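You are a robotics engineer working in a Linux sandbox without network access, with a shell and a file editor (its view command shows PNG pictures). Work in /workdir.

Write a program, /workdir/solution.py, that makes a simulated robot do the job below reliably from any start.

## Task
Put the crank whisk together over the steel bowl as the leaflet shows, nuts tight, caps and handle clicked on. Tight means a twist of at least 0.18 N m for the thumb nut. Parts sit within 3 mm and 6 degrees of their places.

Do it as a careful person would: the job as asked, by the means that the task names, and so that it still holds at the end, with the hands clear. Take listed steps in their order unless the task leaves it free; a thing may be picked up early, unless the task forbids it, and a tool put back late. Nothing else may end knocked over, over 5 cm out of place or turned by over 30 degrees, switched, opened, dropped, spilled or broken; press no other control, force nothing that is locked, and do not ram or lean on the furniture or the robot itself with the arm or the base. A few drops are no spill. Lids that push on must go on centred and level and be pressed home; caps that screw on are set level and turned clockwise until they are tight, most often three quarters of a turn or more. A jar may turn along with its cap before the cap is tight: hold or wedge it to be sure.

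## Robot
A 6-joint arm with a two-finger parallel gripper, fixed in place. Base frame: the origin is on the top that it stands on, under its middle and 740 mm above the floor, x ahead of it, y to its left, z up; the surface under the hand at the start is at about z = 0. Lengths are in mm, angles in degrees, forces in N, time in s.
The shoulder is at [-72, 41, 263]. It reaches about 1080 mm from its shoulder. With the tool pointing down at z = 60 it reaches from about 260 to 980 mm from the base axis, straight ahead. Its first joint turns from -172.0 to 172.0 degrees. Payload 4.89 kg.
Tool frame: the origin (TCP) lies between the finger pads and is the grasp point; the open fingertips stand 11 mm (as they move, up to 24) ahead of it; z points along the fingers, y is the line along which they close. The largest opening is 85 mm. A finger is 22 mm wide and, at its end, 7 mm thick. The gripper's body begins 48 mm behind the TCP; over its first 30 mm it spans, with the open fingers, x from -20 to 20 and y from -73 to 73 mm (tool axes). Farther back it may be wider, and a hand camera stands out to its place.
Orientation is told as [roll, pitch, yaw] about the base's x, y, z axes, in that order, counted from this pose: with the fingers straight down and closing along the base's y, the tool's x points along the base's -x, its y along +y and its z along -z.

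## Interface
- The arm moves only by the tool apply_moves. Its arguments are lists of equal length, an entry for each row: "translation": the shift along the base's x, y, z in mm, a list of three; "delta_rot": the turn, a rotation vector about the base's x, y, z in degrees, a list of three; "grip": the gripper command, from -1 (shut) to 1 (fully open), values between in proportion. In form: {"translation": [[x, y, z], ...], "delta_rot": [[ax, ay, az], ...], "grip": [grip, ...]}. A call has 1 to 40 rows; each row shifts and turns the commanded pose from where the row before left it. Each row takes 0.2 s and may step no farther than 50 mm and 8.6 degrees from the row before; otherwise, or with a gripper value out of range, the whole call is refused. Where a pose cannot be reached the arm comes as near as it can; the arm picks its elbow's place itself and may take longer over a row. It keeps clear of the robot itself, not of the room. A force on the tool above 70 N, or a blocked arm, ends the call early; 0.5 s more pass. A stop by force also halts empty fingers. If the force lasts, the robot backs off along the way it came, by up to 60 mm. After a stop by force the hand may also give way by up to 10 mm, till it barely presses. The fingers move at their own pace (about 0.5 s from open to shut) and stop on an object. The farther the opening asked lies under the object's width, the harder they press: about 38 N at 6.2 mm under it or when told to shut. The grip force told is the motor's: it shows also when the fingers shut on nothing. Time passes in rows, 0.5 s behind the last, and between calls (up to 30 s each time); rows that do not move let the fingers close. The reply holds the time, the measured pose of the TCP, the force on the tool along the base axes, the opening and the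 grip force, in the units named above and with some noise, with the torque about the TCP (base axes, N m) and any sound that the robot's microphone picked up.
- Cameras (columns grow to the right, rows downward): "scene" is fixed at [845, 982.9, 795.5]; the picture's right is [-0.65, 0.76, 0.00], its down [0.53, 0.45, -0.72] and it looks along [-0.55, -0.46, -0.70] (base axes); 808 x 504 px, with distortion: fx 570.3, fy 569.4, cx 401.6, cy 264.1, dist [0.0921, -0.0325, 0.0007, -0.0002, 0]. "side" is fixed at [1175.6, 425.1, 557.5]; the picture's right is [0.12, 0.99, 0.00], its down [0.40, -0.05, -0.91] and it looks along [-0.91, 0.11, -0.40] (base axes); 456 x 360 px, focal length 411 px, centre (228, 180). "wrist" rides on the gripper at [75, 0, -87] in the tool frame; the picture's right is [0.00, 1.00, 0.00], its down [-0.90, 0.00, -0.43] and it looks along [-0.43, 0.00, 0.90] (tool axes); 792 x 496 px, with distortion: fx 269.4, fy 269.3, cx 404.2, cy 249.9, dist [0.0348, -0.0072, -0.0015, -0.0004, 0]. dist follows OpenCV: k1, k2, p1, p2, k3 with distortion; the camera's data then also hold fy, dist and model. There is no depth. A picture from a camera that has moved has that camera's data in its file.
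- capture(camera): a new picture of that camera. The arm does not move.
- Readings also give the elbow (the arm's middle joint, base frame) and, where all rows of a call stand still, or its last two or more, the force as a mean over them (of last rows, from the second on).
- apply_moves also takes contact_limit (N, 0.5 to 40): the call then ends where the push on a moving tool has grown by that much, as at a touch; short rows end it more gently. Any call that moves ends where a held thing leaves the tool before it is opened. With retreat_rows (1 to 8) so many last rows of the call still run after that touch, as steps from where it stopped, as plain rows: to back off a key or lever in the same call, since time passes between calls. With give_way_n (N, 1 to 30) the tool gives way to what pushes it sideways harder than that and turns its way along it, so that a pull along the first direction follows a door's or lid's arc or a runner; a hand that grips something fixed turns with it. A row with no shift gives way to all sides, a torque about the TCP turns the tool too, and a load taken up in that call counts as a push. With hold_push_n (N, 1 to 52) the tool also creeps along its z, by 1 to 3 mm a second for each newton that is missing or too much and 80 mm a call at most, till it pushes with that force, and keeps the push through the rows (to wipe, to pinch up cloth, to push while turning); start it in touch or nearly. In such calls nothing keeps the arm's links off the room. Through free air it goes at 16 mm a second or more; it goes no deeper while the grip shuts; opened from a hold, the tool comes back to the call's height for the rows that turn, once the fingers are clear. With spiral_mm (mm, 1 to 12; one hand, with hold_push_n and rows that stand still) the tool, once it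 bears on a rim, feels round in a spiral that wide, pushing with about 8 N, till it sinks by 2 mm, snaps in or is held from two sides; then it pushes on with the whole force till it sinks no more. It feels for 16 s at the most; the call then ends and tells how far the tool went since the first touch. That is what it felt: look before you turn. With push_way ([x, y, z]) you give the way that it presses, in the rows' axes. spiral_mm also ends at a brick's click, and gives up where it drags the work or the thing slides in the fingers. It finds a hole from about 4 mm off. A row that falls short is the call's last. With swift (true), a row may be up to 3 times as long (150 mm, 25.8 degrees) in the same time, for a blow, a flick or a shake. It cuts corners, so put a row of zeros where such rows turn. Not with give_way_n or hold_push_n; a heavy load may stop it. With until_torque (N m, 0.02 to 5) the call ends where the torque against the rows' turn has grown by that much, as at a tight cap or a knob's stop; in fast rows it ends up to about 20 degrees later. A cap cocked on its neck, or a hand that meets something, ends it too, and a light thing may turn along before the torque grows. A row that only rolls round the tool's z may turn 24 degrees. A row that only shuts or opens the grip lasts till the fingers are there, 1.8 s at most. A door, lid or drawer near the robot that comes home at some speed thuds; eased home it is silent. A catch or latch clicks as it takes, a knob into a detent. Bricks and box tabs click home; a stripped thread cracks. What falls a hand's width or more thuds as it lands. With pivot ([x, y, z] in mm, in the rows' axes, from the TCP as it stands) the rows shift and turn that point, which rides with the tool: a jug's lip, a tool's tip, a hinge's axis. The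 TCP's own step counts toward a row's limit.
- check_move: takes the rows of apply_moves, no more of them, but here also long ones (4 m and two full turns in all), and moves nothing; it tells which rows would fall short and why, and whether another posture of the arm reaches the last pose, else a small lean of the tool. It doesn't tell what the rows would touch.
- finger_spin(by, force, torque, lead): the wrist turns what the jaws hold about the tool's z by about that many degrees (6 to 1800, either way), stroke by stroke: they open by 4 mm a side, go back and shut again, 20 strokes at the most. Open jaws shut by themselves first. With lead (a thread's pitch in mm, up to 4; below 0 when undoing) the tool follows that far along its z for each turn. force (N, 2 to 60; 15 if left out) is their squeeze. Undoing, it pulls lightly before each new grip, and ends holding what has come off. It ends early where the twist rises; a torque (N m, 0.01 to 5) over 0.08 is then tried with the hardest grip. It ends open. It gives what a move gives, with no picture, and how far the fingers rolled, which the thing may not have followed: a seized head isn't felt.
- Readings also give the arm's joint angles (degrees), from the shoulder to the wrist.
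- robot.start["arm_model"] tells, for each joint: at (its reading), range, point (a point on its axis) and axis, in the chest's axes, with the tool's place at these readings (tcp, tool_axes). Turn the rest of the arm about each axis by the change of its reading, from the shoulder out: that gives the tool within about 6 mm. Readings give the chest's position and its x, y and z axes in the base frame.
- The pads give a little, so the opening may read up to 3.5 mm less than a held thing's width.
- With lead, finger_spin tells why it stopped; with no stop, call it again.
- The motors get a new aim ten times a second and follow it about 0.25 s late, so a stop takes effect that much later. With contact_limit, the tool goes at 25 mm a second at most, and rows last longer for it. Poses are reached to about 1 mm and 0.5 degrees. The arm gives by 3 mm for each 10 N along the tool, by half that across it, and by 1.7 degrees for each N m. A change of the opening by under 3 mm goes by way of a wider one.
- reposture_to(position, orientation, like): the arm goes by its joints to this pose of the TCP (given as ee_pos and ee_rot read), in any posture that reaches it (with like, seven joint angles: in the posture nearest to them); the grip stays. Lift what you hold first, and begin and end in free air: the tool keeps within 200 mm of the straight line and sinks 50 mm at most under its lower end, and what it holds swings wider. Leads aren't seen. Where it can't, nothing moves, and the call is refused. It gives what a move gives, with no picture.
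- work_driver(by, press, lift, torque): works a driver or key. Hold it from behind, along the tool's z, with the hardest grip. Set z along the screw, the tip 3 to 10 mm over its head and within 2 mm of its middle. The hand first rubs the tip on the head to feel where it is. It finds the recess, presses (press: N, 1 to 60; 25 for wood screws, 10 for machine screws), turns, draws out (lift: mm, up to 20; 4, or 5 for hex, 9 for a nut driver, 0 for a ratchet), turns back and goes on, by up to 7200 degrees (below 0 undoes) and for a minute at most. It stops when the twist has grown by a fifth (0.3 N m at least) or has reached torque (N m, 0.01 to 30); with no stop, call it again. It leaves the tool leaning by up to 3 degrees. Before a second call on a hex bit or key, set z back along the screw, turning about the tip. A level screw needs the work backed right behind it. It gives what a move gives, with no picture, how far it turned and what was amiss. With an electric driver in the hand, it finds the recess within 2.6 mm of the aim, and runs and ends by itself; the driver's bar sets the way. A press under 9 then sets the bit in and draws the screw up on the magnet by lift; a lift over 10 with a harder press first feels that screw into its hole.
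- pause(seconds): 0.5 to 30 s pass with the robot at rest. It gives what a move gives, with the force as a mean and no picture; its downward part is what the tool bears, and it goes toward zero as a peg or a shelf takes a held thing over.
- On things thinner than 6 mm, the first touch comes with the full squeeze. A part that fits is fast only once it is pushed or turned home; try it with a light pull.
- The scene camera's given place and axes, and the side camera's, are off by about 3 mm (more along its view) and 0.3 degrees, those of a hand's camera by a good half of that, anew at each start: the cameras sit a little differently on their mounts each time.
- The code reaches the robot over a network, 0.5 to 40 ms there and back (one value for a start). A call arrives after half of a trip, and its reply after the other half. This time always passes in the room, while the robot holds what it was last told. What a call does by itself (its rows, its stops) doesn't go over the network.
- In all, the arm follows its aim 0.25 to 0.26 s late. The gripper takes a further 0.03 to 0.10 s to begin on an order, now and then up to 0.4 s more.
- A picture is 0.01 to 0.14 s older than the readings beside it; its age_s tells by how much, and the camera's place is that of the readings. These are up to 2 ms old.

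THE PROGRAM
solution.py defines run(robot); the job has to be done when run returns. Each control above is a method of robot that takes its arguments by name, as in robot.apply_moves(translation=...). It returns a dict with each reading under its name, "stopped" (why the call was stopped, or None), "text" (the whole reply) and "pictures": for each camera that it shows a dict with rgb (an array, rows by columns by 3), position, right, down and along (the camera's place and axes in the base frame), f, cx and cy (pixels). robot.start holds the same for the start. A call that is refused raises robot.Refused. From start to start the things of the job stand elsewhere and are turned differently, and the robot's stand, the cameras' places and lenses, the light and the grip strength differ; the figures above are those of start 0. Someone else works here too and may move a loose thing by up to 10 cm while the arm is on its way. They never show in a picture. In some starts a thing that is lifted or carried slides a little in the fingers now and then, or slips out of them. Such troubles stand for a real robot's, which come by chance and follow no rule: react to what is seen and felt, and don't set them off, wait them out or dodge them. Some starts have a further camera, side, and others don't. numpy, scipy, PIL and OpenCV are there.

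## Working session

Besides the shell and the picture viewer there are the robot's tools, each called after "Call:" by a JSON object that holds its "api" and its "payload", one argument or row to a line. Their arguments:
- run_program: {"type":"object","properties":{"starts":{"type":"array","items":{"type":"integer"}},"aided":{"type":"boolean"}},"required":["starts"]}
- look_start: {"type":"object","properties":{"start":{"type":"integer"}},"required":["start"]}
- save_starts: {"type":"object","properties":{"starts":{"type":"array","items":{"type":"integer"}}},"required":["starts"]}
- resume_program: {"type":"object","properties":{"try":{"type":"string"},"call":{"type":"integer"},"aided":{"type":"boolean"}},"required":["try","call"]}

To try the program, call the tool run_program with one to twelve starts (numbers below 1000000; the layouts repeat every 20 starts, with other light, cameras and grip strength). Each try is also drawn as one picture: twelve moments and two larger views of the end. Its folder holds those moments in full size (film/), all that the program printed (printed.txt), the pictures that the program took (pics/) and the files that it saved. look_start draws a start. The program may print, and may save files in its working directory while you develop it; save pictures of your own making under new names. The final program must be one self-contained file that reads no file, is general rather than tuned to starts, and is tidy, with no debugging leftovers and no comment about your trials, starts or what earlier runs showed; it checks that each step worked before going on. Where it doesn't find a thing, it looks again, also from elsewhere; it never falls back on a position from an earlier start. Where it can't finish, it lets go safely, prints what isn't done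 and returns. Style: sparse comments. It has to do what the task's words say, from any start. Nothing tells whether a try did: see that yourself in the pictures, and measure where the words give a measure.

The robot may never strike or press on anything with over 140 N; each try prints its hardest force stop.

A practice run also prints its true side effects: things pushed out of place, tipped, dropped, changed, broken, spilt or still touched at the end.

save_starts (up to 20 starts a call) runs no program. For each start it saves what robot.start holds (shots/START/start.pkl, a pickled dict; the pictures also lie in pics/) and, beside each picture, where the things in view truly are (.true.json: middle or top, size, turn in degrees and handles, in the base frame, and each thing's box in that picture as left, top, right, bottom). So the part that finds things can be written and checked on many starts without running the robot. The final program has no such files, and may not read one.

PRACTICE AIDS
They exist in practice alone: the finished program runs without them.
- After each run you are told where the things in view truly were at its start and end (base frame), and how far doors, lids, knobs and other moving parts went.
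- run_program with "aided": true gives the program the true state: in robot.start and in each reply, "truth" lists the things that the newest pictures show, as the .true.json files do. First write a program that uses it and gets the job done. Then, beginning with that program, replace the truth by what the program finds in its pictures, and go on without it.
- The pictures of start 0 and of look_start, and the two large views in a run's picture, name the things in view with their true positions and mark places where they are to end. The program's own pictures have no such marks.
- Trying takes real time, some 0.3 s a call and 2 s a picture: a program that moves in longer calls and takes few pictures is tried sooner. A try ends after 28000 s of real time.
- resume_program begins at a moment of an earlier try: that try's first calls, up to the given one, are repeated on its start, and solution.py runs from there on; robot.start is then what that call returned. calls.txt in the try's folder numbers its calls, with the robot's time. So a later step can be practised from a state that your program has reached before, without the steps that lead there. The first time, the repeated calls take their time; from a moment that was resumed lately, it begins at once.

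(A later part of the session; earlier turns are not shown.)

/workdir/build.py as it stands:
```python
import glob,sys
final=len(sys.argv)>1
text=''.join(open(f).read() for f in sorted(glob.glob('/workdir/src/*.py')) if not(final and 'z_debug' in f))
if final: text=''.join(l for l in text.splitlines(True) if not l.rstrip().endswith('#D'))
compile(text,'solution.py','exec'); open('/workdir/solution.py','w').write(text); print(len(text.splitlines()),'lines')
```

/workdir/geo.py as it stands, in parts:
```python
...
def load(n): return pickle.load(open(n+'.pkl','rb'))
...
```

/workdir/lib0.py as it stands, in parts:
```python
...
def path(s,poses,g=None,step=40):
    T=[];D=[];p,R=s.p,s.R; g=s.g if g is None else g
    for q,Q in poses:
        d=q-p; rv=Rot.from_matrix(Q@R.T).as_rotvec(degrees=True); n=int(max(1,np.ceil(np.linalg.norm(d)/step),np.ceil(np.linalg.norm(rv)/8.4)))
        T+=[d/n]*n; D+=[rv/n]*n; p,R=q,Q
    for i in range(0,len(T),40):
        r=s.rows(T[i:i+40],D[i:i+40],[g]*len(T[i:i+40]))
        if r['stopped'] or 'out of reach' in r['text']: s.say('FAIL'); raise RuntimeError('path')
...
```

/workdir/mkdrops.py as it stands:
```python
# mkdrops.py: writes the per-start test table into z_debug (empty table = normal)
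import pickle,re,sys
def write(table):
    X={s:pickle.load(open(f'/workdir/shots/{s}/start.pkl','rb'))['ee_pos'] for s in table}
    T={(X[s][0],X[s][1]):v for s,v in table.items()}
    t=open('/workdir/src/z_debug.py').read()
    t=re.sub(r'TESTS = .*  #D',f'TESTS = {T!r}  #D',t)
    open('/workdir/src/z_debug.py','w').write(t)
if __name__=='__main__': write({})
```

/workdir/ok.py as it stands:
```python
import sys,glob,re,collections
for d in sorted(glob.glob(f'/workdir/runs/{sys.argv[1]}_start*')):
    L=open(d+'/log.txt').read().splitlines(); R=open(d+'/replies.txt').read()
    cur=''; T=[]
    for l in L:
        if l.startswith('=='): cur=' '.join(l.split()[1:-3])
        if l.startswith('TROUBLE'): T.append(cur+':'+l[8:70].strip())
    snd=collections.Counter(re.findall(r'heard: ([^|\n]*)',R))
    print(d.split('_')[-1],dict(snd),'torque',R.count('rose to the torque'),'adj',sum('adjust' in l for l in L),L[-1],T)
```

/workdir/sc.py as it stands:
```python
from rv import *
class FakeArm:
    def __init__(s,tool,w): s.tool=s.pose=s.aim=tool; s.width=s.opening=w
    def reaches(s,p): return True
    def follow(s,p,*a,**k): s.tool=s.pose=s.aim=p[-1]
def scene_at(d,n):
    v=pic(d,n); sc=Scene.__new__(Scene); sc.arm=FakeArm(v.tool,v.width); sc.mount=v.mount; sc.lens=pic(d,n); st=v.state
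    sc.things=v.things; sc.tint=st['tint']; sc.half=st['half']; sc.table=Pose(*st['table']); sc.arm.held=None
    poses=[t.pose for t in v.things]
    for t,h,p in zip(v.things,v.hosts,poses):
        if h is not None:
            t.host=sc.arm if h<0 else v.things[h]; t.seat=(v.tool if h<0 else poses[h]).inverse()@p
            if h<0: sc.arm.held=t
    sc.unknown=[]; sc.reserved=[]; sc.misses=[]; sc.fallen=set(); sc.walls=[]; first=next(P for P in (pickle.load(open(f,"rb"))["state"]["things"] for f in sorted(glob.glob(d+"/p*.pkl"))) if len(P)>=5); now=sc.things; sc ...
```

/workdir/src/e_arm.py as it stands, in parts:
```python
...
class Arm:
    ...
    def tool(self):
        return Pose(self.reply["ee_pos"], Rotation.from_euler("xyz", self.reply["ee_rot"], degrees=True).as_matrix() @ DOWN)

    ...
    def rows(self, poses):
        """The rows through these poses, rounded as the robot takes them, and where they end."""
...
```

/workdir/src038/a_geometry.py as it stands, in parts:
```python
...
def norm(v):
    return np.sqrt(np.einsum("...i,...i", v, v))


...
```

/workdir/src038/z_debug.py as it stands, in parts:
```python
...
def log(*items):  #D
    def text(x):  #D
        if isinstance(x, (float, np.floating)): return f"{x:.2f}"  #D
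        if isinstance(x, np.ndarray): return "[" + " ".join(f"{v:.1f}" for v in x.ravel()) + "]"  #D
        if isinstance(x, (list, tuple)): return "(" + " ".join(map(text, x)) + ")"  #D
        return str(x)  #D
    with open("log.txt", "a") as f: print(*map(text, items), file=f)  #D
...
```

```bash
cd /workdir && cat > t101.py <<'E'
from sc import *
import re,ev
for d in sorted(glob.glob('runs/03[1-9]_start*')+glob.glob('runs/04*_start*')):
    if not os.path.exists(d+'/end.pkl'): continue
    st=[a for k,a,R,h in pickle.load(open(d+'/end.pkl','rb'))['things'] if k=='stand'][0]
    L=open(d+'/log.txt').read(); R=ev.rows(d); s=''
    for n,k in re.findall(r'! call (\d+)[^\n]*left the tool[^\n]*\nTROUBLE the (.*) slipped',L):
        P=[np.array(re.search(r'\[(.*?)\]',R[int(n)-j])[1].split(),float) for j in (0,1)]
        s+=f" {k} r{norm((P[0]-st)[:2]):.0f} z{P[0][2]:.0f} gone{norm(P[0]-P[1]):.0f};"
    if s: print(d[5:],s)
E
python3 t101.py
python3 - <<'E'
import mkdrops
mkdrops.write({10:([('nut',0,40),('gear',0,60),('cap',0,60)],99),11:([('spacer',0,50),('whisk',85,60),('funnel',0,60)],99),14:([('bridge',0,30),('cap',0,40),('crank',0,60)],99),15:([('gear',0,60),('handle',0,50),('blue cap',0,60)],99),19:([('ring',0,50),('nut',0,70),('whisk',85,50)],99)})
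E
python3 build.py
```

```text
031_start41  nut r221 z67 gone347; cap r230 z65 gone39; cap r215 z151 gone337; cap r322 z60 gone340; crank r291 z81 gone128;
031_start44  cap r362 z62 gone302; blue cap r302 z64 gone37;
032_start3  ring r220 z94 gone146;
032_start7  bowl r99 z149 gone8;
033_start57  spacer r170 z218 gone377; funnel r322 z107 gone182;
033_start58  bowl r489 z143 gone173;
033_start59  bowl r525 z142 gone38; bowl r581 z144 gone526; gear r205 z72 gone443;
034_start1  nut r338 z112 gone212; whisk r52 z267 gone2;
034_start53  whisk r733 z89 gone54;
034_start58  funnel r183 z107 gone416;
034_start7  whisk r424 z84 gone48;
035_start60  whisk r437 z172 gone167; blue cap r243 z71 gone261;
036_start64  ring r229 z63 gone33;
036_start67  gear r197 z100 gone484; cap r411 z66 gone208;
036_start70  ring r20 z77 gone139; whisk r338 z82 gone47;
036_start73  spacer r184 z115 gone394; gear r266 z87 gone325;
036_start74  spacer r222 z83 gone191;
036_start79  spacer r152 z179 gone169;
037_start78  bridge r4 z170 gone6;
037_start82  whisk r232 z79 gone43; handle r193 z82 gone258;
037_start84  bowl r389 z154 gone169; spacer r303 z113 gone257; whisk r245 z73 gone36;
037_start86  ring r43 z78 gone264; nut r542 z71 gone125;
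038_start102  ring r300 z72 gone40; handle r209 z107 gone239;
038_start107  nut r163 z51 gone23; nut r164 z69 gone41;
038_start88  nut r370 z168 gone128; nut r428 z52 gone23;
038_start92  cap r340 z68 gone149;
2424 lines
```

Call:
{"api": "run_program", "payload": {
  "starts": [90,91,94,95,99,98,101,103,104,105],
  "aided": true
}}

```text
start 90: the program ran to its end; ended at 1296 s after 692 calls; force stops 0; side effects: none; picture: runs/039_start90/film.png
truly, at the start (base frame, mm): whisk stand middle [362.0, 124.0, 79.0], turned 0.0 degrees; bowl ring middle [353.0, -62.0, 6.0], turned -117.0 degrees; footed steel bowl middle [-27.0, 273.0, 52.0], turned -71.0 degrees; gear bridge middle [383.0, 290.0, 37.0], turned 180.0 degrees; spacer middle [791.0, 114.0, 20.0], turned 121.0 degrees; wire whisk middle [804.0, 214.0, 22.0], turned -85.0 degrees; small gear middle [872.0, 161.0, 9.0], turned -65.0 degrees; spacer middle [576.0, 194.0, 20.0], turned -97.0 degrees; wire whisk middle [709.0, 7.0, 22.0], turned 150.0 degrees; small gear middle [761.0, -152.0, 9.0], turned 164.0 degrees; crank gear middle [780.0, 432.0, 32.0], turned -22.0 degrees; sugar funnel middle [785.0, 305.0, 116.0], turned 0.0 degrees; thumb nut middle [534.0, -26.0, 8.0], turned 153.0 degrees; spindle cap middle [464.0, -2.0, 7.0], turned -142.0 degrees; thumb nut middle [471.0, -87.0, 8.0], turned -96.0 degrees; spindle cap middle [897.0, 47.0, 7.0], turned 57.0 degrees
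truly, at the end (base frame, mm): whisk stand middle [413.0, 119.0, 79.0], turned -12.0 degrees; bowl ring middle [414.0, 119.0, 24.0], turned -70.0 degrees; footed steel bowl middle [413.0, 119.0, 70.0], turned -150.0 degrees; gear bridge middle [418.0, 146.0, 169.0], turned -11.0 degrees; spacer middle [538.0, 93.0, 113.0], turned 130.0 degrees; wire whisk middle [454.0, 110.0, 111.0], turned -9.0 degrees; small gear middle [454.0, 110.0, 158.0], turned -77.0 degrees; spacer middle [287.0, 144.0, 113.0], turned 20.0 degrees; wire whisk middle [371.0, 128.0, 111.0], turned -2.0 degrees; small gear middle [371.0, 128.0, 158.0], turned -177.0 degrees; crank gear middle [427.0, 116.0, 181.0], turned -11.0 degrees; sugar funnel middle [425.0, 182.0, 148.0], turned 58.0 degrees; thumb nut middle [288.0, 144.0, 153.0], turned 40.0 degrees; spindle cap middle [454.0, 110.0, 175.0], turned -73.0 degrees; thumb nut middle [538.0, 93.0, 153.0], turned -90.0 degrees; spindle cap middle [371.0, 128.0, 175.0], turned 65.0 degrees

start 91: the program ran to its end; ended at 1331 s after 749 calls; force stops 0; side effects: none; picture: runs/039_start91/film.png
truly, at the start (base frame, mm): whisk stand middle [295.0, -345.0, 79.0], turned -90.0 degrees; bowl ring middle [248.0, -65.0, 6.0], turned -66.0 degrees; footed steel bowl middle [450.0, 30.0, 52.0], turned 91.0 degrees; gear bridge middle [444.0, -294.0, 37.0], turned -92.0 degrees; spacer middle [335.0, -605.0, 20.0], turned 98.0 degrees; wire whisk middle [187.0, -521.0, 22.0], turned 29.0 degrees; small gear middle [17.0, -647.0, 9.0], turned 17.0 degrees; spacer middle [284.0, -877.0, 20.0], turned 76.0 degrees; wire whisk middle [373.0, -775.0, 22.0], turned -66.0 degrees; small gear middle [192.0, -640.0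, 9.0], turned -151.0 degrees; crank gear middle [376.0, -691.0, 32.0], turned 111.0 degrees; sugar funnel middle [480.0, -716.0, 116.0], turned -93.0 degrees; thumb nut middle [182.0, -263.0, 8.0], turned -124.0 degrees; spindle cap middle [145.0, -628.0, 7.0], turned 49.0 degrees; thumb nut middle [256.0, -696.0, 8.0], turned -68.0 degrees; spindle cap middle [346.0, -547.0, 7.0], turned -180.0 degrees
truly, at the end (base frame, mm): whisk stand middle [295.0, -344.0, 79.0], turned -90.0 degrees; bowl ring middle [296.0, -344.0, 24.0], turned -177.0 degrees; footed steel bowl middle [295.0, -344.0, 70.0], turned 15.0 degrees; gear bridge middle [322.0, -344.0, 169.0], turned -89.0 degrees; spacer middle [295.0, -473.0, 113.0], turned 86.0 degrees; wire whisk middle [295.0, -303.0, 111.0], turned 109.0 degrees; small gear middle [295.0, -303.0, 158.0], turned 36.0 degrees; spacer middle [294.0, -217.0, 113.0], turned 87.0 degrees; wire whisk middle [295.0, -386.0, 111.0], turned 40.0 degrees; small gear middle [295.0, -386.0, 158.0], turned 87.0 degrees; crank gear middle [295.0, -360.0, 181.0], turned -90.0 degrees; sugar funnel middle [359.0, -344.0, 148.0], turned -32.0 degrees; thumb nut middle [294.0, -216.0, 153.0], turned 159.0 degrees; spindle cap middle [295.0, -303.0, 175.0], turned 60.0 degrees; thumb nut middle [295.0, -472.0, 153.0], turned -92.0 degrees; spindle cap middle [295.0, -386.0, 175.0], turned -149.0 degrees

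start 94: the program ran to its end; ended at 1316 s after 779 calls; force stops 0; side effects: none; picture: runs/039_start94/film.png
truly, at the start (base frame, mm): whisk stand middle [440.0, 125.0, 79.0], turned 0.0 degrees; bowl ring middle [284.0, -59.0, 6.0], turned 64.0 degrees; footed steel bowl middle [66.0, 273.0, 52.0], turned 125.0 degrees; gear bridge middle [405.0, 292.0, 37.0], turned 174.0 degrees; spacer middle [733.0, 484.0, 20.0], turned 96.0 degrees; wire whisk middle [916.0, 136.0, 22.0], turned 17.0 degrees; small gear middle [971.0, 270.0, 9.0], turned -55.0 degrees; spacer middle [609.0, -93.0, 20.0], turned 97.0 degrees; wire whisk middle [646.0, -12.0, 22.0], turned -158.0 degrees; small gear middle [759.0, 159.0, 9.0], turned 101.0 degrees; crank gear middle [829.0, -100.0, 32.0], turned 108.0 degrees; sugar funnel middle [836.0, 300.0, 116.0], turned 1.0 degrees; thumb nut middle [703.0, 148.0, 8.0], turned -44.0 degrees; spindle cap middle [437.0, -31.0, 7.0], turned -30.0 degrees; thumb nut middle [698.0, 210.0, 8.0], turned -140.0 degrees; spindle cap middle [861.0, 63.0, 7.0], turned -82.0 degrees
truly, at the end (base frame, mm): whisk stand middle [440.0, 125.0, 79.0], turned 0.0 degrees; bowl ring middle [440.0, 126.0, 24.0], turned 125.0 degrees; footed steel bowl middle [439.0, 125.0, 70.0], turned 82.0 degrees; gear bridge middle [440.0, 152.0, 170.0], turned 0.0 degrees; spacer middle [312.0, 124.0, 113.0], turned 153.0 degrees; wire whisk middle [483.0, 124.0, 111.0], turned -85.0 degrees; small gear middle [483.0, 124.0, 158.0], turned -75.0 degrees; spacer middle [567.0, 125.0, 113.0], turned 58.0 degrees; wire whisk middle [399.0, 124.0, 111.0], turned -137.0 degrees; small gear middle [399.0, 124.0, 158.0], turned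 102.0 degrees; crank gear middle [455.0, 125.0, 181.0], turned 1.0 degrees; sugar funnel middle [440.0, 188.0, 149.0], turned 71.0 degrees; thumb nut middle [568.0, 125.0, 153.0], turned -114.0 degrees; spindle cap middle [483.0, 124.0, 175.0], turned -117.0 degrees; thumb nut middle [312.0, 124.0, 153.0], turned 138.0 degrees; spindle cap middle [399.0, 124.0, 175.0], turned -71.0 degrees

start 95: the program ran to its end; ended at 1254 s after 669 calls; force stops 0; side effects: none; picture: runs/039_start95/film.png
truly, at the start (base frame, mm): whisk stand middle [142.0, -324.0, 79.0], turned -166.0 degrees; bowl ring middle [211.0, -76.0, 6.0], turned -80.0 degrees; footed steel bowl middle [478.0, -17.0, 52.0], turned 173.0 degrees; gear bridge middle [447.0, -330.0, 37.0], turned -98.0 degrees; spacer middle [27.0, -616.0, 20.0], turned -123.0 degrees; wire whisk middle [311.0, -721.0, 22.0], turned -175.0 degrees; small gear middle [46.0, -497.0, 9.0], turned 39.0 degrees; spacer middle [109.0, -730.0, 20.0], turned 174.0 degrees; wire whisk middle [257.0, -843.0, 22.0], turned -5.0 degrees; small gear middle [83.0, -574.0, 9.0], turned -94.0 degrees; crank gear middle [44.0, -768.0, 32.0], turned 99.0 degrees; sugar funnel middle [437.0, -765.0, 116.0], turned -107.0 degrees; thumb nut middle [286.0, -488.0, 8.0], turned 87.0 degrees; spindle cap middle [254.0, -558.0, 7.0], turned -145.0 degrees; thumb nut middle [224.0, -704.0, 8.0], turned -140.0 degrees; spindle cap middle [302.0, -571.0, 7.0], turned 109.0 degrees
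truly, at the end (base frame, mm): whisk stand middle [237.0, -293.0, 79.0], turned -168.0 degrees; bowl ring middle [238.0, -292.0, 24.0], turned -129.0 degrees; footed steel bowl middle [237.0, -293.0, 70.0], turned 64.0 degrees; gear bridge middle [242.0, -320.0, 169.0], turned -168.0 degrees; spacer middle [112.0, -320.0, 113.0], turned -153.0 degrees; wire whisk middle [278.0, -284.0, 111.0], turned 122.0 degrees; small gear middle [195.0, -302.0, 158.0], turned -29.0 degrees; spacer middle [361.0, -266.0, 113.0], turned -64.0 degrees; wire whisk middle [195.0, -302.0, 111.0], turned 164.0 degrees; small gear middle [278.0, -284.0, 158.0], turned 9.0 degrees; crank gear middle [221.0, -297.0, 181.0], turned -168.0 degrees; sugar funnel middle [251.0, -356.0, 148.0], turned -115.0 degrees; thumb nut middle [362.0, -266.0, 153.0], turned 35.0 degrees; spindle cap middle [195.0, -302.0, 175.0], turned 147.0 degrees; thumb nut middle [112.0, -320.0, 153.0], turned 120.0 degrees; spindle cap middle [278.0, -284.0, 175.0], turned 121.0 degrees

start 99: the program ran to its end; ended at 1297 s after 730 calls; force stops 0; side effects: none; picture: runs/039_start99/film.png
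truly, at the start (base frame, mm): whisk stand middle [427.0, 86.0, 79.0], turned 18.0 degrees; bowl ring middle [167.0, 203.0, 6.0], turned 20.0 degrees; footed steel bowl middle [151.0, 428.0, 52.0], turned -1.0 degrees; gear bridge middle [514.0, 332.0, 37.0], turned -178.0 degrees; spacer middle [793.0, 113.0, 20.0], turned 23.0 degrees; wire whisk middle [910.0, 361.0, 22.0], turned -64.0 degrees; small gear middle [806.0, 601.0, 9.0], turned -93.0 degrees; spacer middle [663.0, 231.0, 20.0], turned 143.0 degrees; wire whisk middle [778.0, 279.0, 22.0], turned 18.0 degrees; small gear middle [730.0, 94.0, 9.0], turned -51.0 degrees; crank gear middle [962.0, 133.0, 32.0], turned 24.0 degrees; sugar funnel middle [835.0, 455.0, 116.0], turned 0.0 degrees; thumb nut middle [723.0, 621.0, 8.0], turned 167.0 degrees; spindle cap middle [700.0, 298.0, 7.0], turned -76.0 degrees; thumb nut middle [639.0, 165.0, 8.0], turned 70.0 degrees; spindle cap middle [829.0, 332.0, 7.0], turned 157.0 degrees
truly, at the end (base frame, mm): whisk stand middle [444.0, 93.0, 79.0], turned 18.0 degrees; bowl ring middle [445.0, 92.0, 24.0], turned -93.0 degrees; footed steel bowl middle [444.0, 93.0, 70.0], turned -81.0 degrees; gear bridge middle [453.0, 67.0, 170.0], turned -162.0 degrees; spacer middle [323.0, 52.0, 113.0], turned 76.0 degrees; wire whisk middle [485.0, 106.0, 111.0], turned -111.0 degrees; small gear middle [405.0, 80.0, 158.0], turned -114.0 degrees; spacer middle [565.0, 133.0, 113.0], turned 111.0 degrees; wire whisk middle [405.0, 80.0, 111.0], turned -1.0 degrees; small gear middle [485.0, 107.0, 158.0], turned -42.0 degrees; crank gear middle [430.0, 89.0, 181.0], turned -162.0 degrees; sugar funnel middle [465.0, 33.0, 149.0], turned 29.0 degrees; thumb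 nut middle [566.0, 133.0, 153.0], turned 104.0 degrees; spindle cap middle [485.0, 106.0, 175.0], turned -87.0 degrees; thumb nut middle [323.0, 53.0, 153.0], turned 137.0 degrees; spindle cap middle [405.0, 80.0, 175.0], turned 108.0 degrees

start 98: the program ran to its end; ended at 1161 s after 599 calls; force stops 0; side effects: none; picture: runs/039_start98/film.png
truly, at the start (base frame, mm): whisk stand middle [455.0, 60.0, 79.0], turned 70.0 degrees; bowl ring middle [163.0, 252.0, 6.0], turned 14.0 degrees; footed steel bowl middle [70.0, 500.0, 52.0], turned -32.0 degrees; gear bridge middle [412.0, 410.0, 37.0], turned 2.0 degrees; spacer middle [506.0, 286.0, 20.0], turned -18.0 degrees; wire whisk middle [863.0, 191.0, 22.0], turned -8.0 degrees; small gear middle [908.0, 164.0, 9.0], turned -126.0 degrees; spacer middle [962.0, 238.0, 20.0], turned -164.0 degrees; wire whisk middle [826.0, 233.0, 22.0], turned 175.0 degrees; small gear middle [660.0, 146.0, 9.0], turned -101.0 degrees; crank gear middle [731.0, 12.0, 32.0], turned -106.0 degrees; sugar funnel middle [854.0, 415.0, 116.0], turned 3.0 degrees; thumb nut middle [901.0, 253.0, 8.0], turned 150.0 degrees; spindle cap middle [776.0, 246.0, 7.0], turned 135.0 degrees; thumb nut middle [836.0, 78.0, 8.0], turned 8.0 degrees; spindle cap middle [549.0, 267.0, 7.0], turned 171.0 degrees
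truly, at the end (base frame, mm): whisk stand middle [453.0, 61.0, 79.0], turned 70.0 degrees; bowl ring middle [453.0, 62.0, 24.0], turned -35.0 degrees; footed steel bowl middle [454.0, 61.0, 70.0], turned -110.0 degrees; gear bridge middle [480.0, 51.0, 170.0], turned -110.0 degrees; spacer middle [411.0, -60.0, 113.0], turned -58.0 degrees; wire whisk middle [469.0, 100.0, 111.0], turned -69.0 degrees; small gear middle [469.0, 101.0, 158.0], turned -67.0 degrees; spacer middle [497.0, 181.0, 113.0], turned -133.0 degrees; wire whisk middle [439.0, 20.0, 111.0], turned 154.0 degrees; small gear middle [439.0, 20.0, 158.0], turned 20.0 degrees; crank gear middle [449.0, 46.0, 181.0], turned -109.0 degrees; sugar funnel middle [514.0, 39.0, 149.0], turned -36.0 degrees; thumb nut middle [496.0, 181.0, 153.0], turned 115.0 degrees; spindle cap middle [469.0, 100.0, 175.0], turned 174.0 degrees; thumb nut middle [410.0, -60.0, 153.0], turned -98.0 degrees; spindle cap middle [439.0, 20.0, 175.0], turned -69.0 degrees

start 101: the program ran to its end; ended at 1211 s after 662 calls; force stops 0; side effects: none; picture: runs/039_start101/film.png
truly, at the start (base frame, mm): whisk stand middle [381.0, 290.0, 79.0], turned 4.0 degrees; bowl ring middle [129.0, 258.0, 6.0], turned -16.0 degrees; footed steel bowl middle [-3.0, 488.0, 52.0], turned -82.0 degrees; gear bridge middle [406.0, 442.0, 37.0], turned 0.0 degrees; spacer middle [650.0, 277.0, 20.0], turned 160.0 degrees; wire whisk middle [801.0, 324.0, 22.0], turned -142.0 degrees; small gear middle [839.0, 535.0, 9.0], turned -117.0 degrees; spacer middle [657.0, 331.0, 20.0], turned -90.0 degrees; wire whisk middle [798.0, 219.0, 22.0], turned -115.0 degrees; small gear middle [588.0, 288.0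, 9.0], turned 159.0 degrees; crank gear middle [767.0, 193.0, 32.0], turned 47.0 degrees; sugar funnel middle [785.0, 455.0, 116.0], turned 0.0 degrees; thumb nut middle [715.0, 542.0, 8.0], turned 179.0 degrees; spindle cap middle [592.0, 197.0, 7.0], turned -68.0 degrees; thumb nut middle [610.0, 376.0, 8.0], turned -114.0 degrees; spindle cap middle [874.0, 329.0, 7.0], turned 29.0 degrees
truly, at the end (base frame, mm): whisk stand middle [381.0, 289.0, 79.0], turned 4.0 degrees; bowl ring middle [381.0, 289.0, 24.0], turned -8.0 degrees; footed steel bowl middle [381.0, 290.0, 70.0], turned -145.0 degrees; gear bridge middle [380.0, 317.0, 169.0], turned 4.0 degrees; spacer middle [253.0, 281.0, 113.0], turned -176.0 degrees; wire whisk middle [339.0, 287.0, 111.0], turned -140.0 degrees; small gear middle [423.0, 292.0, 158.0], turned 105.0 degrees; spacer middle [509.0, 297.0, 113.0], turned -167.0 degrees; wire whisk middle [423.0, 292.0, 111.0], turned -122.0 degrees; small gear middle [339.0, 287.0, 158.0], turned 43.0 degrees; crank gear middle [396.0, 290.0, 181.0], turned 4.0 degrees; sugar funnel middle [377.0, 353.0, 148.0], turned 65.0 degrees; thumb nut middle [253.0, 281.0, 153.0], turned -78.0 degrees; spindle cap middle [339.0, 287.0, 175.0], turned -44.0 degrees; thumb nut middle [508.0, 297.0, 153.0], turned -41.0 degrees; spindle cap middle [423.0, 292.0, 175.0], turned 33.0 degrees

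start 103: the program ran to its end; ended at 1206 s after 675 calls; force stops 0; side effects: none; picture: runs/039_start103/film.png
truly, at the start (base frame, mm): whisk stand middle [470.0, -81.0, 79.0], turned -45.0 degrees; bowl ring middle [286.0, 112.0, 6.0], turned -33.0 degrees; footed steel bowl middle [344.0, 379.0, 52.0], turned -55.0 degrees; gear bridge middle [571.0, 82.0, 37.0], turned -46.0 degrees; spacer middle [649.0, -178.0, 20.0], turned -143.0 degrees; wire whisk middle [875.0, -319.0, 22.0], turned -57.0 degrees; small gear middle [710.0, -234.0, 9.0], turned -52.0 degrees; spacer middle [628.0, -324.0, 20.0], turned -20.0 degrees; wire whisk middle [786.0, -429.0, 22.0], turned 149.0 degrees; small gear middle [620.0, -230.0, 9.0], turned -170.0 degrees; crank gear middle [407.0, -435.0, 32.0], turned 178.0 degrees; sugar funnel middle [831.0, -244.0, 116.0], turned -51.0 degrees; thumb nut middle [337.0, -224.0, 8.0], turned 2.0 degrees; spindle cap middle [570.0, -38.0, 7.0], turned 130.0 degrees; thumb nut middle [664.0, -410.0, 8.0], turned -14.0 degrees; spindle cap middle [492.0, -258.0, 7.0], turned 13.0 degrees
truly, at the end (base frame, mm): whisk stand middle [470.0, -81.0, 79.0], turned -45.0 degrees; bowl ring middle [468.0, -80.0, 24.0], turned -23.0 degrees; footed steel bowl middle [469.0, -81.0, 70.0], turned -139.0 degrees; gear bridge middle [489.0, -62.0, 169.0], turned -45.0 degrees; spacer middle [380.0, 9.0, 113.0], turned 156.0 degrees; wire whisk middle [500.0, -111.0, 111.0], turned -117.0 degrees; small gear middle [500.0, -111.0, 158.0], turned 7.0 degrees; spacer middle [560.0, -171.0, 113.0], turned -11.0 degrees; wire whisk middle [441.0, -51.0, 111.0], turned 174.0 degrees; small gear middle [441.0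, -51.0, 158.0], turned 59.0 degrees; crank gear middle [480.0, -92.0, 181.0], turned -46.0 degrees; sugar funnel middle [515.0, -36.0, 148.0], turned 8.0 degrees; thumb nut middle [379.0, 9.0, 153.0], turned -53.0 degrees; spindle cap middle [500.0, -111.0, 175.0], turned 9.0 degrees; thumb nut middle [560.0, -172.0, 153.0], turned -31.0 degrees; spindle cap middle [441.0, -51.0, 175.0], turned -78.0 degrees

start 104: the program ran to its end; ended at 1354 s after 747 calls; force stops 0; side effects: none; picture: runs/039_start104/film.png
truly, at the start (base frame, mm): whisk stand middle [470.0, -59.0, 79.0], turned -49.0 degrees; bowl ring middle [279.0, 97.0, 6.0], turned -43.0 degrees; footed steel bowl middle [336.0, 368.0, 52.0], turned -116.0 degrees; gear bridge middle [576.0, 72.0, 37.0], turned -51.0 degrees; spacer middle [861.0, -372.0, 20.0], turned -75.0 degrees; wire whisk middle [903.0, -66.0, 22.0], turned -51.0 degrees; small gear middle [543.0, -512.0, 9.0], turned 74.0 degrees; spacer middle [961.0, -314.0, 20.0], turned 38.0 degrees; wire whisk middle [438.0, -349.0, 22.0], turned 31.0 degrees; small gear middle [775.0, -44.0, 9.0], turned -45.0 degrees; crank gear middle [643.0, -367.0, 32.0], turned 39.0 degrees; sugar funnel middle [868.0, -244.0, 116.0], turned -45.0 degrees; thumb nut middle [622.0, -236.0, 8.0], turned 106.0 degrees; spindle cap middle [424.0, -339.0, 7.0], turned 136.0 degrees; thumb nut middle [415.0, -260.0, 8.0], turned 164.0 degrees; spindle cap middle [393.0, -202.0, 7.0], turned 115.0 degrees
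truly, at the end (base frame, mm): whisk stand middle [469.0, -59.0, 79.0], turned -48.0 degrees; bowl ring middle [469.0, -57.0, 24.0], turned -25.0 degrees; footed steel bowl middle [470.0, -58.0, 70.0], turned 170.0 degrees; gear bridge middle [490.0, -41.0, 169.0], turned -49.0 degrees; spacer middle [554.0, -155.0, 113.0], turned -50.0 degrees; wire whisk middle [497.0, -92.0, 111.0], turned 11.0 degrees; small gear middle [442.0, -28.0, 158.0], turned 91.0 degrees; spacer middle [385.0, 37.0, 113.0], turned -156.0 degrees; wire whisk middle [442.0, -28.0, 111.0], turned 164.0 degrees; small gear middle [497.0, -92.0, 158.0], turned -110.0 degrees; crank gear middle [479.0, -71.0, 181.0], turned -49.0 degrees; sugar funnel middle [517.0, -17.0, 148.0], turned 12.0 degrees; thumb nut middle [554.0, -155.0, 153.0], turned 56.0 degrees; spindle cap middle [442.0, -28.0, 175.0], turned 162.0 degrees; thumb nut middle [384.0, 37.0, 153.0], turned -160.0 degrees; spindle cap middle [497.0, -92.0, 175.0], turned 21.0 degrees

start 105: the program ran to its end; ended at 1296 s after 744 calls; force stops 0; side effects: none; picture: runs/039_start105/film.png
truly, at the start (base frame, mm): whisk stand middle [415.0, -191.0, 79.0], turned 75.0 degrees; bowl ring middle [208.0, -35.0, 6.0], turned -51.0 degrees; footed steel bowl middle [361.0, 319.0, 52.0], turned 106.0 degrees; gear bridge middle [597.0, -19.0, 37.0], turned -44.0 degrees; spacer middle [925.0, -413.0, 20.0], turned 157.0 degrees; wire whisk middle [562.0, -386.0, 22.0], turned -54.0 degrees; small gear middle [708.0, -456.0, 9.0], turned 169.0 degrees; spacer middle [584.0, -337.0, 20.0], turned -71.0 degrees; wire whisk middle [778.0, -452.0, 22.0], turned 176.0 degrees; small gear middle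 [658.0, -505.0, 9.0], turned 66.0 degrees; crank gear middle [678.0, -318.0, 32.0], turned -46.0 degrees; sugar funnel middle [858.0, -309.0, 116.0], turned -59.0 degrees; thumb nut middle [607.0, -247.0, 8.0], turned -167.0 degrees; spindle cap middle [561.0, -411.0, 7.0], turned -50.0 degrees; thumb nut middle [884.0, -460.0, 8.0], turned -112.0 degrees; spindle cap middle [816.0, -538.0, 7.0], turned -154.0 degrees
truly, at the end (base frame, mm): whisk stand middle [414.0, -191.0, 79.0], turned 75.0 degrees; bowl ring middle [414.0, -191.0, 24.0], turned -60.0 degrees; footed steel bowl middle [415.0, -191.0, 70.0], turned 17.0 degrees; gear bridge middle [441.0, -198.0, 169.0], turned -105.0 degrees; spacer middle [448.0, -67.0, 113.0], turned -143.0 degrees; wire whisk middle [424.0, -151.0, 111.0], turned -51.0 degrees; small gear middle [404.0, -233.0, 158.0], turned 119.0 degrees; spacer middle [381.0, -314.0, 113.0], turned -97.0 degrees; wire whisk middle [404.0, -232.0, 111.0], turned -5.0 degrees; small gear middle [424.0, -151.0, 158.0], turned 75.0 degrees; crank gear middle [410.0, -206.0, 181.0], turned -106.0 degrees; sugar funnel middle [476.0, -209.0, 148.0], turned -59.0 degrees; thumb nut middle [381.0, -314.0, 153.0], turned 171.0 degrees; spindle cap middle [424.0, -151.0, 175.0], turned -79.0 degrees; thumb nut middle [447.0, -67.0, 153.0], turned -118.0 degrees; spindle cap middle [404.0, -232.0, 175.0], turned -54.0 degrees
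```

```bash
cd /workdir && python3 ok.py 039 2>&1 | tail -60; cp -r src src039; ls
```

```text
start101 {'snap': 4} torque 2 adj 4 END 1209.10 76.09 249 MB ['bowl:the bowl slipped out of the fingers']
start103 {'snap': 4} torque 2 adj 5 END 1204.40 72.42 253 MB []
start104 {'snap': 4} torque 2 adj 5 END 1352.40 91.78 251 MB ['whisk:it is not where it was', 'crank:the crank slipped out of the fingers']
start105 {'snap': 4} torque 2 adj 4 END 1294.50 82.26 297 MB ['cap:the cap slipped out of the fingers', 'cap:it is not where it was', 'crank:it is not where it was']
start90 {'snap': 4} torque 2 adj 6 END 1293.90 96.46 247 MB ['ring:the ring sits askew']
start91 {'snap': 4} torque 2 adj 5 END 1329.80 81.29 251 MB ['whisk:it is not where it was', 'gear:the gear slipped out of the fingers', 'gear:the gear slipped out of the fingers']
start94 {'snap': 4} torque 2 adj 7 END 1314.30 68.30 247 MB ['nut:the nut slipped out of the fingers', 'nut:the nut slipped out of the fingers']
start95 {'snap': 4} torque 2 adj 5 END 1252.30 70.66 249 MB []
start98 {'snap': 4} torque 2 adj 5 END 1158.70 60.30 250 MB []
start99 {'snap': 4} torque 2 adj 6 END 1295.70 64.58 247 MB ['spacer:the grasp missed']
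__pycache__
build.py
cal.py
dev.py
e40.py
e41.py
ed.py
ev.py
exp_rest.py
geo.py
lay.py
layouts.pkl
leaf.py
lg.sh
lib0.py
lib1.py
lint.py
mkdrops.py
ok.py
paper
paper.py
pics
pq.sh
pr.sh
runs
rv.py
sc.py
shots
show.py
solution.py
src
src023
src025
src026
src030
src031
src033
src034b
src036
src038
src039
start0
steps1.py
survey0.py
survey1.py
syn.py
t1.py
t10.py
t100.py
t101.py
t11.py
t12.py
t13.py
t14.py
t15.py
t16.py
t17.py
t18.py
t19.py
t2.py
t20.py
t21.py
t22.py
t23.py
t24.py
t25.py
t26.py
t27.py
t28.py
t29.py
t3.py
t30.py
t31.py
t32.py
t33.py
t34.py
t35.py
t36.py
t37.py
t38.py
t39.py
t4.py
t40.py
t41.py
t42.py
t43.py
t44.py
t45.py
t46.py
t47.py
t48.py
t49.py
t5.py
t50.py
t51.py
t52.py
t53.py
t54.py
t55.py
t56.py
t57.py
t58.py
t59.py
t6.py
t60.py
t61.py
t62.py
t63.py
t64.py
t65.py
t66.py
t67.py
t68.py
t69.py
t7.py
t70.py
t71.py
t72.py
t73.py
t74.py
t75.py
t76.py
t77.py
t78.py
t79.py
t8.py
t80.py
t81.py
t82.out
t82.py
t83.pkl
t83.py
t84.out
t84.pkl
t84.py
t85.py
t86.py
t87.py
t88.pkl
t88.py
t89.py
t9.py
t90.py
t91.py
t92.py
t93.py
t93.sh
t94.py
t95.py
t96.py
t97.py
t98.py
t99.py
topv.py
tr.py
truth.py
tv.py
v
whisks.pkl
woods.pkl
```

```bash
cd /workdir && cat mkdrops.py; cat build.py; cat lint.py; wc -l src/*.py
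```

```text
# mkdrops.py: writes the per-start test table into z_debug (empty table = normal)
import pickle,re,sys
def write(table):
    X={s:pickle.load(open(f'/workdir/shots/{s}/start.pkl','rb'))['ee_pos'] for s in table}
    T={(X[s][0],X[s][1]):v for s,v in table.items()}
    t=open('/workdir/src/z_debug.py').read()
    t=re.sub(r'TESTS = .*  #D',f'TESTS = {T!r}  #D',t)
    open('/workdir/src/z_debug.py','w').write(t)
if __name__=='__main__': write({})
import glob,sys
final=len(sys.argv)>1
text=''.join(open(f).read() for f in sorted(glob.glob('/workdir/src/*.py')) if not(final and 'z_debug' in f))
if final: text=''.join(l for l in text.splitlines(True) if not l.rstrip().endswith('#D'))
compile(text,'solution.py','exec'); open('/workdir/solution.py','w').write(text); print(len(text.splitlines()),'lines')
import ast,builtins,dis,types,re,sys
src=open('solution.py').read(); g={}; code=compile(src,'solution.py','exec'); exec(code,g)
def walk(c):
    for i in dis.get_instructions(c):
        if i.opname=='LOAD_GLOBAL' and i.argval not in g and not hasattr(builtins,i.argval): print('undefined',i.argval,c.co_name)
    for k in c.co_consts:
        if isinstance(k,types.CodeType): walk(k)
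walk(code)
T=ast.parse(src)
stored={n.attr for n in ast.walk(T) if isinstance(n,ast.Attribute) and isinstance(n.ctx,ast.Store)}|{n.name for n in ast.walk(T) if isinstance(n,ast.FunctionDef)}|{n.id for n in ast.walk(T) if isinstance(n,ast.Name) and isinstance(n.ctx,ast.Store)}
for n in ast.walk(T):
    if isinstance(n,ast.Attribute) and isinstance(n.value,ast.Name) and n.value.id in('self','scene','arm','thing') and n.attr not in stored: print('attr?',n.value.id,n.attr,n.lineno)
for name in [n.name for n in ast.walk(T) if isinstance(n,(ast.FunctionDef,ast.ClassDef))]+[k for k in g if k.isupper()]:
    if len(re.findall(r'\b'+name+r'\b',src))<2 and not name.startswith('__'): print('unused',name)
print('longest',max(len(l) for l in src.splitlines() if '#D' not in l))
   239 src/a_geometry.py
   121 src/b_parts.py
   187 src/c_vision.py
   258 src/d_finding.py
   163 src/e_arm.py
   125 src/f_room.py
   406 src/g_scene.py
   335 src/h_plans.py
   530 src/i_job.py
    60 src/z_debug.py
  2424 total
```

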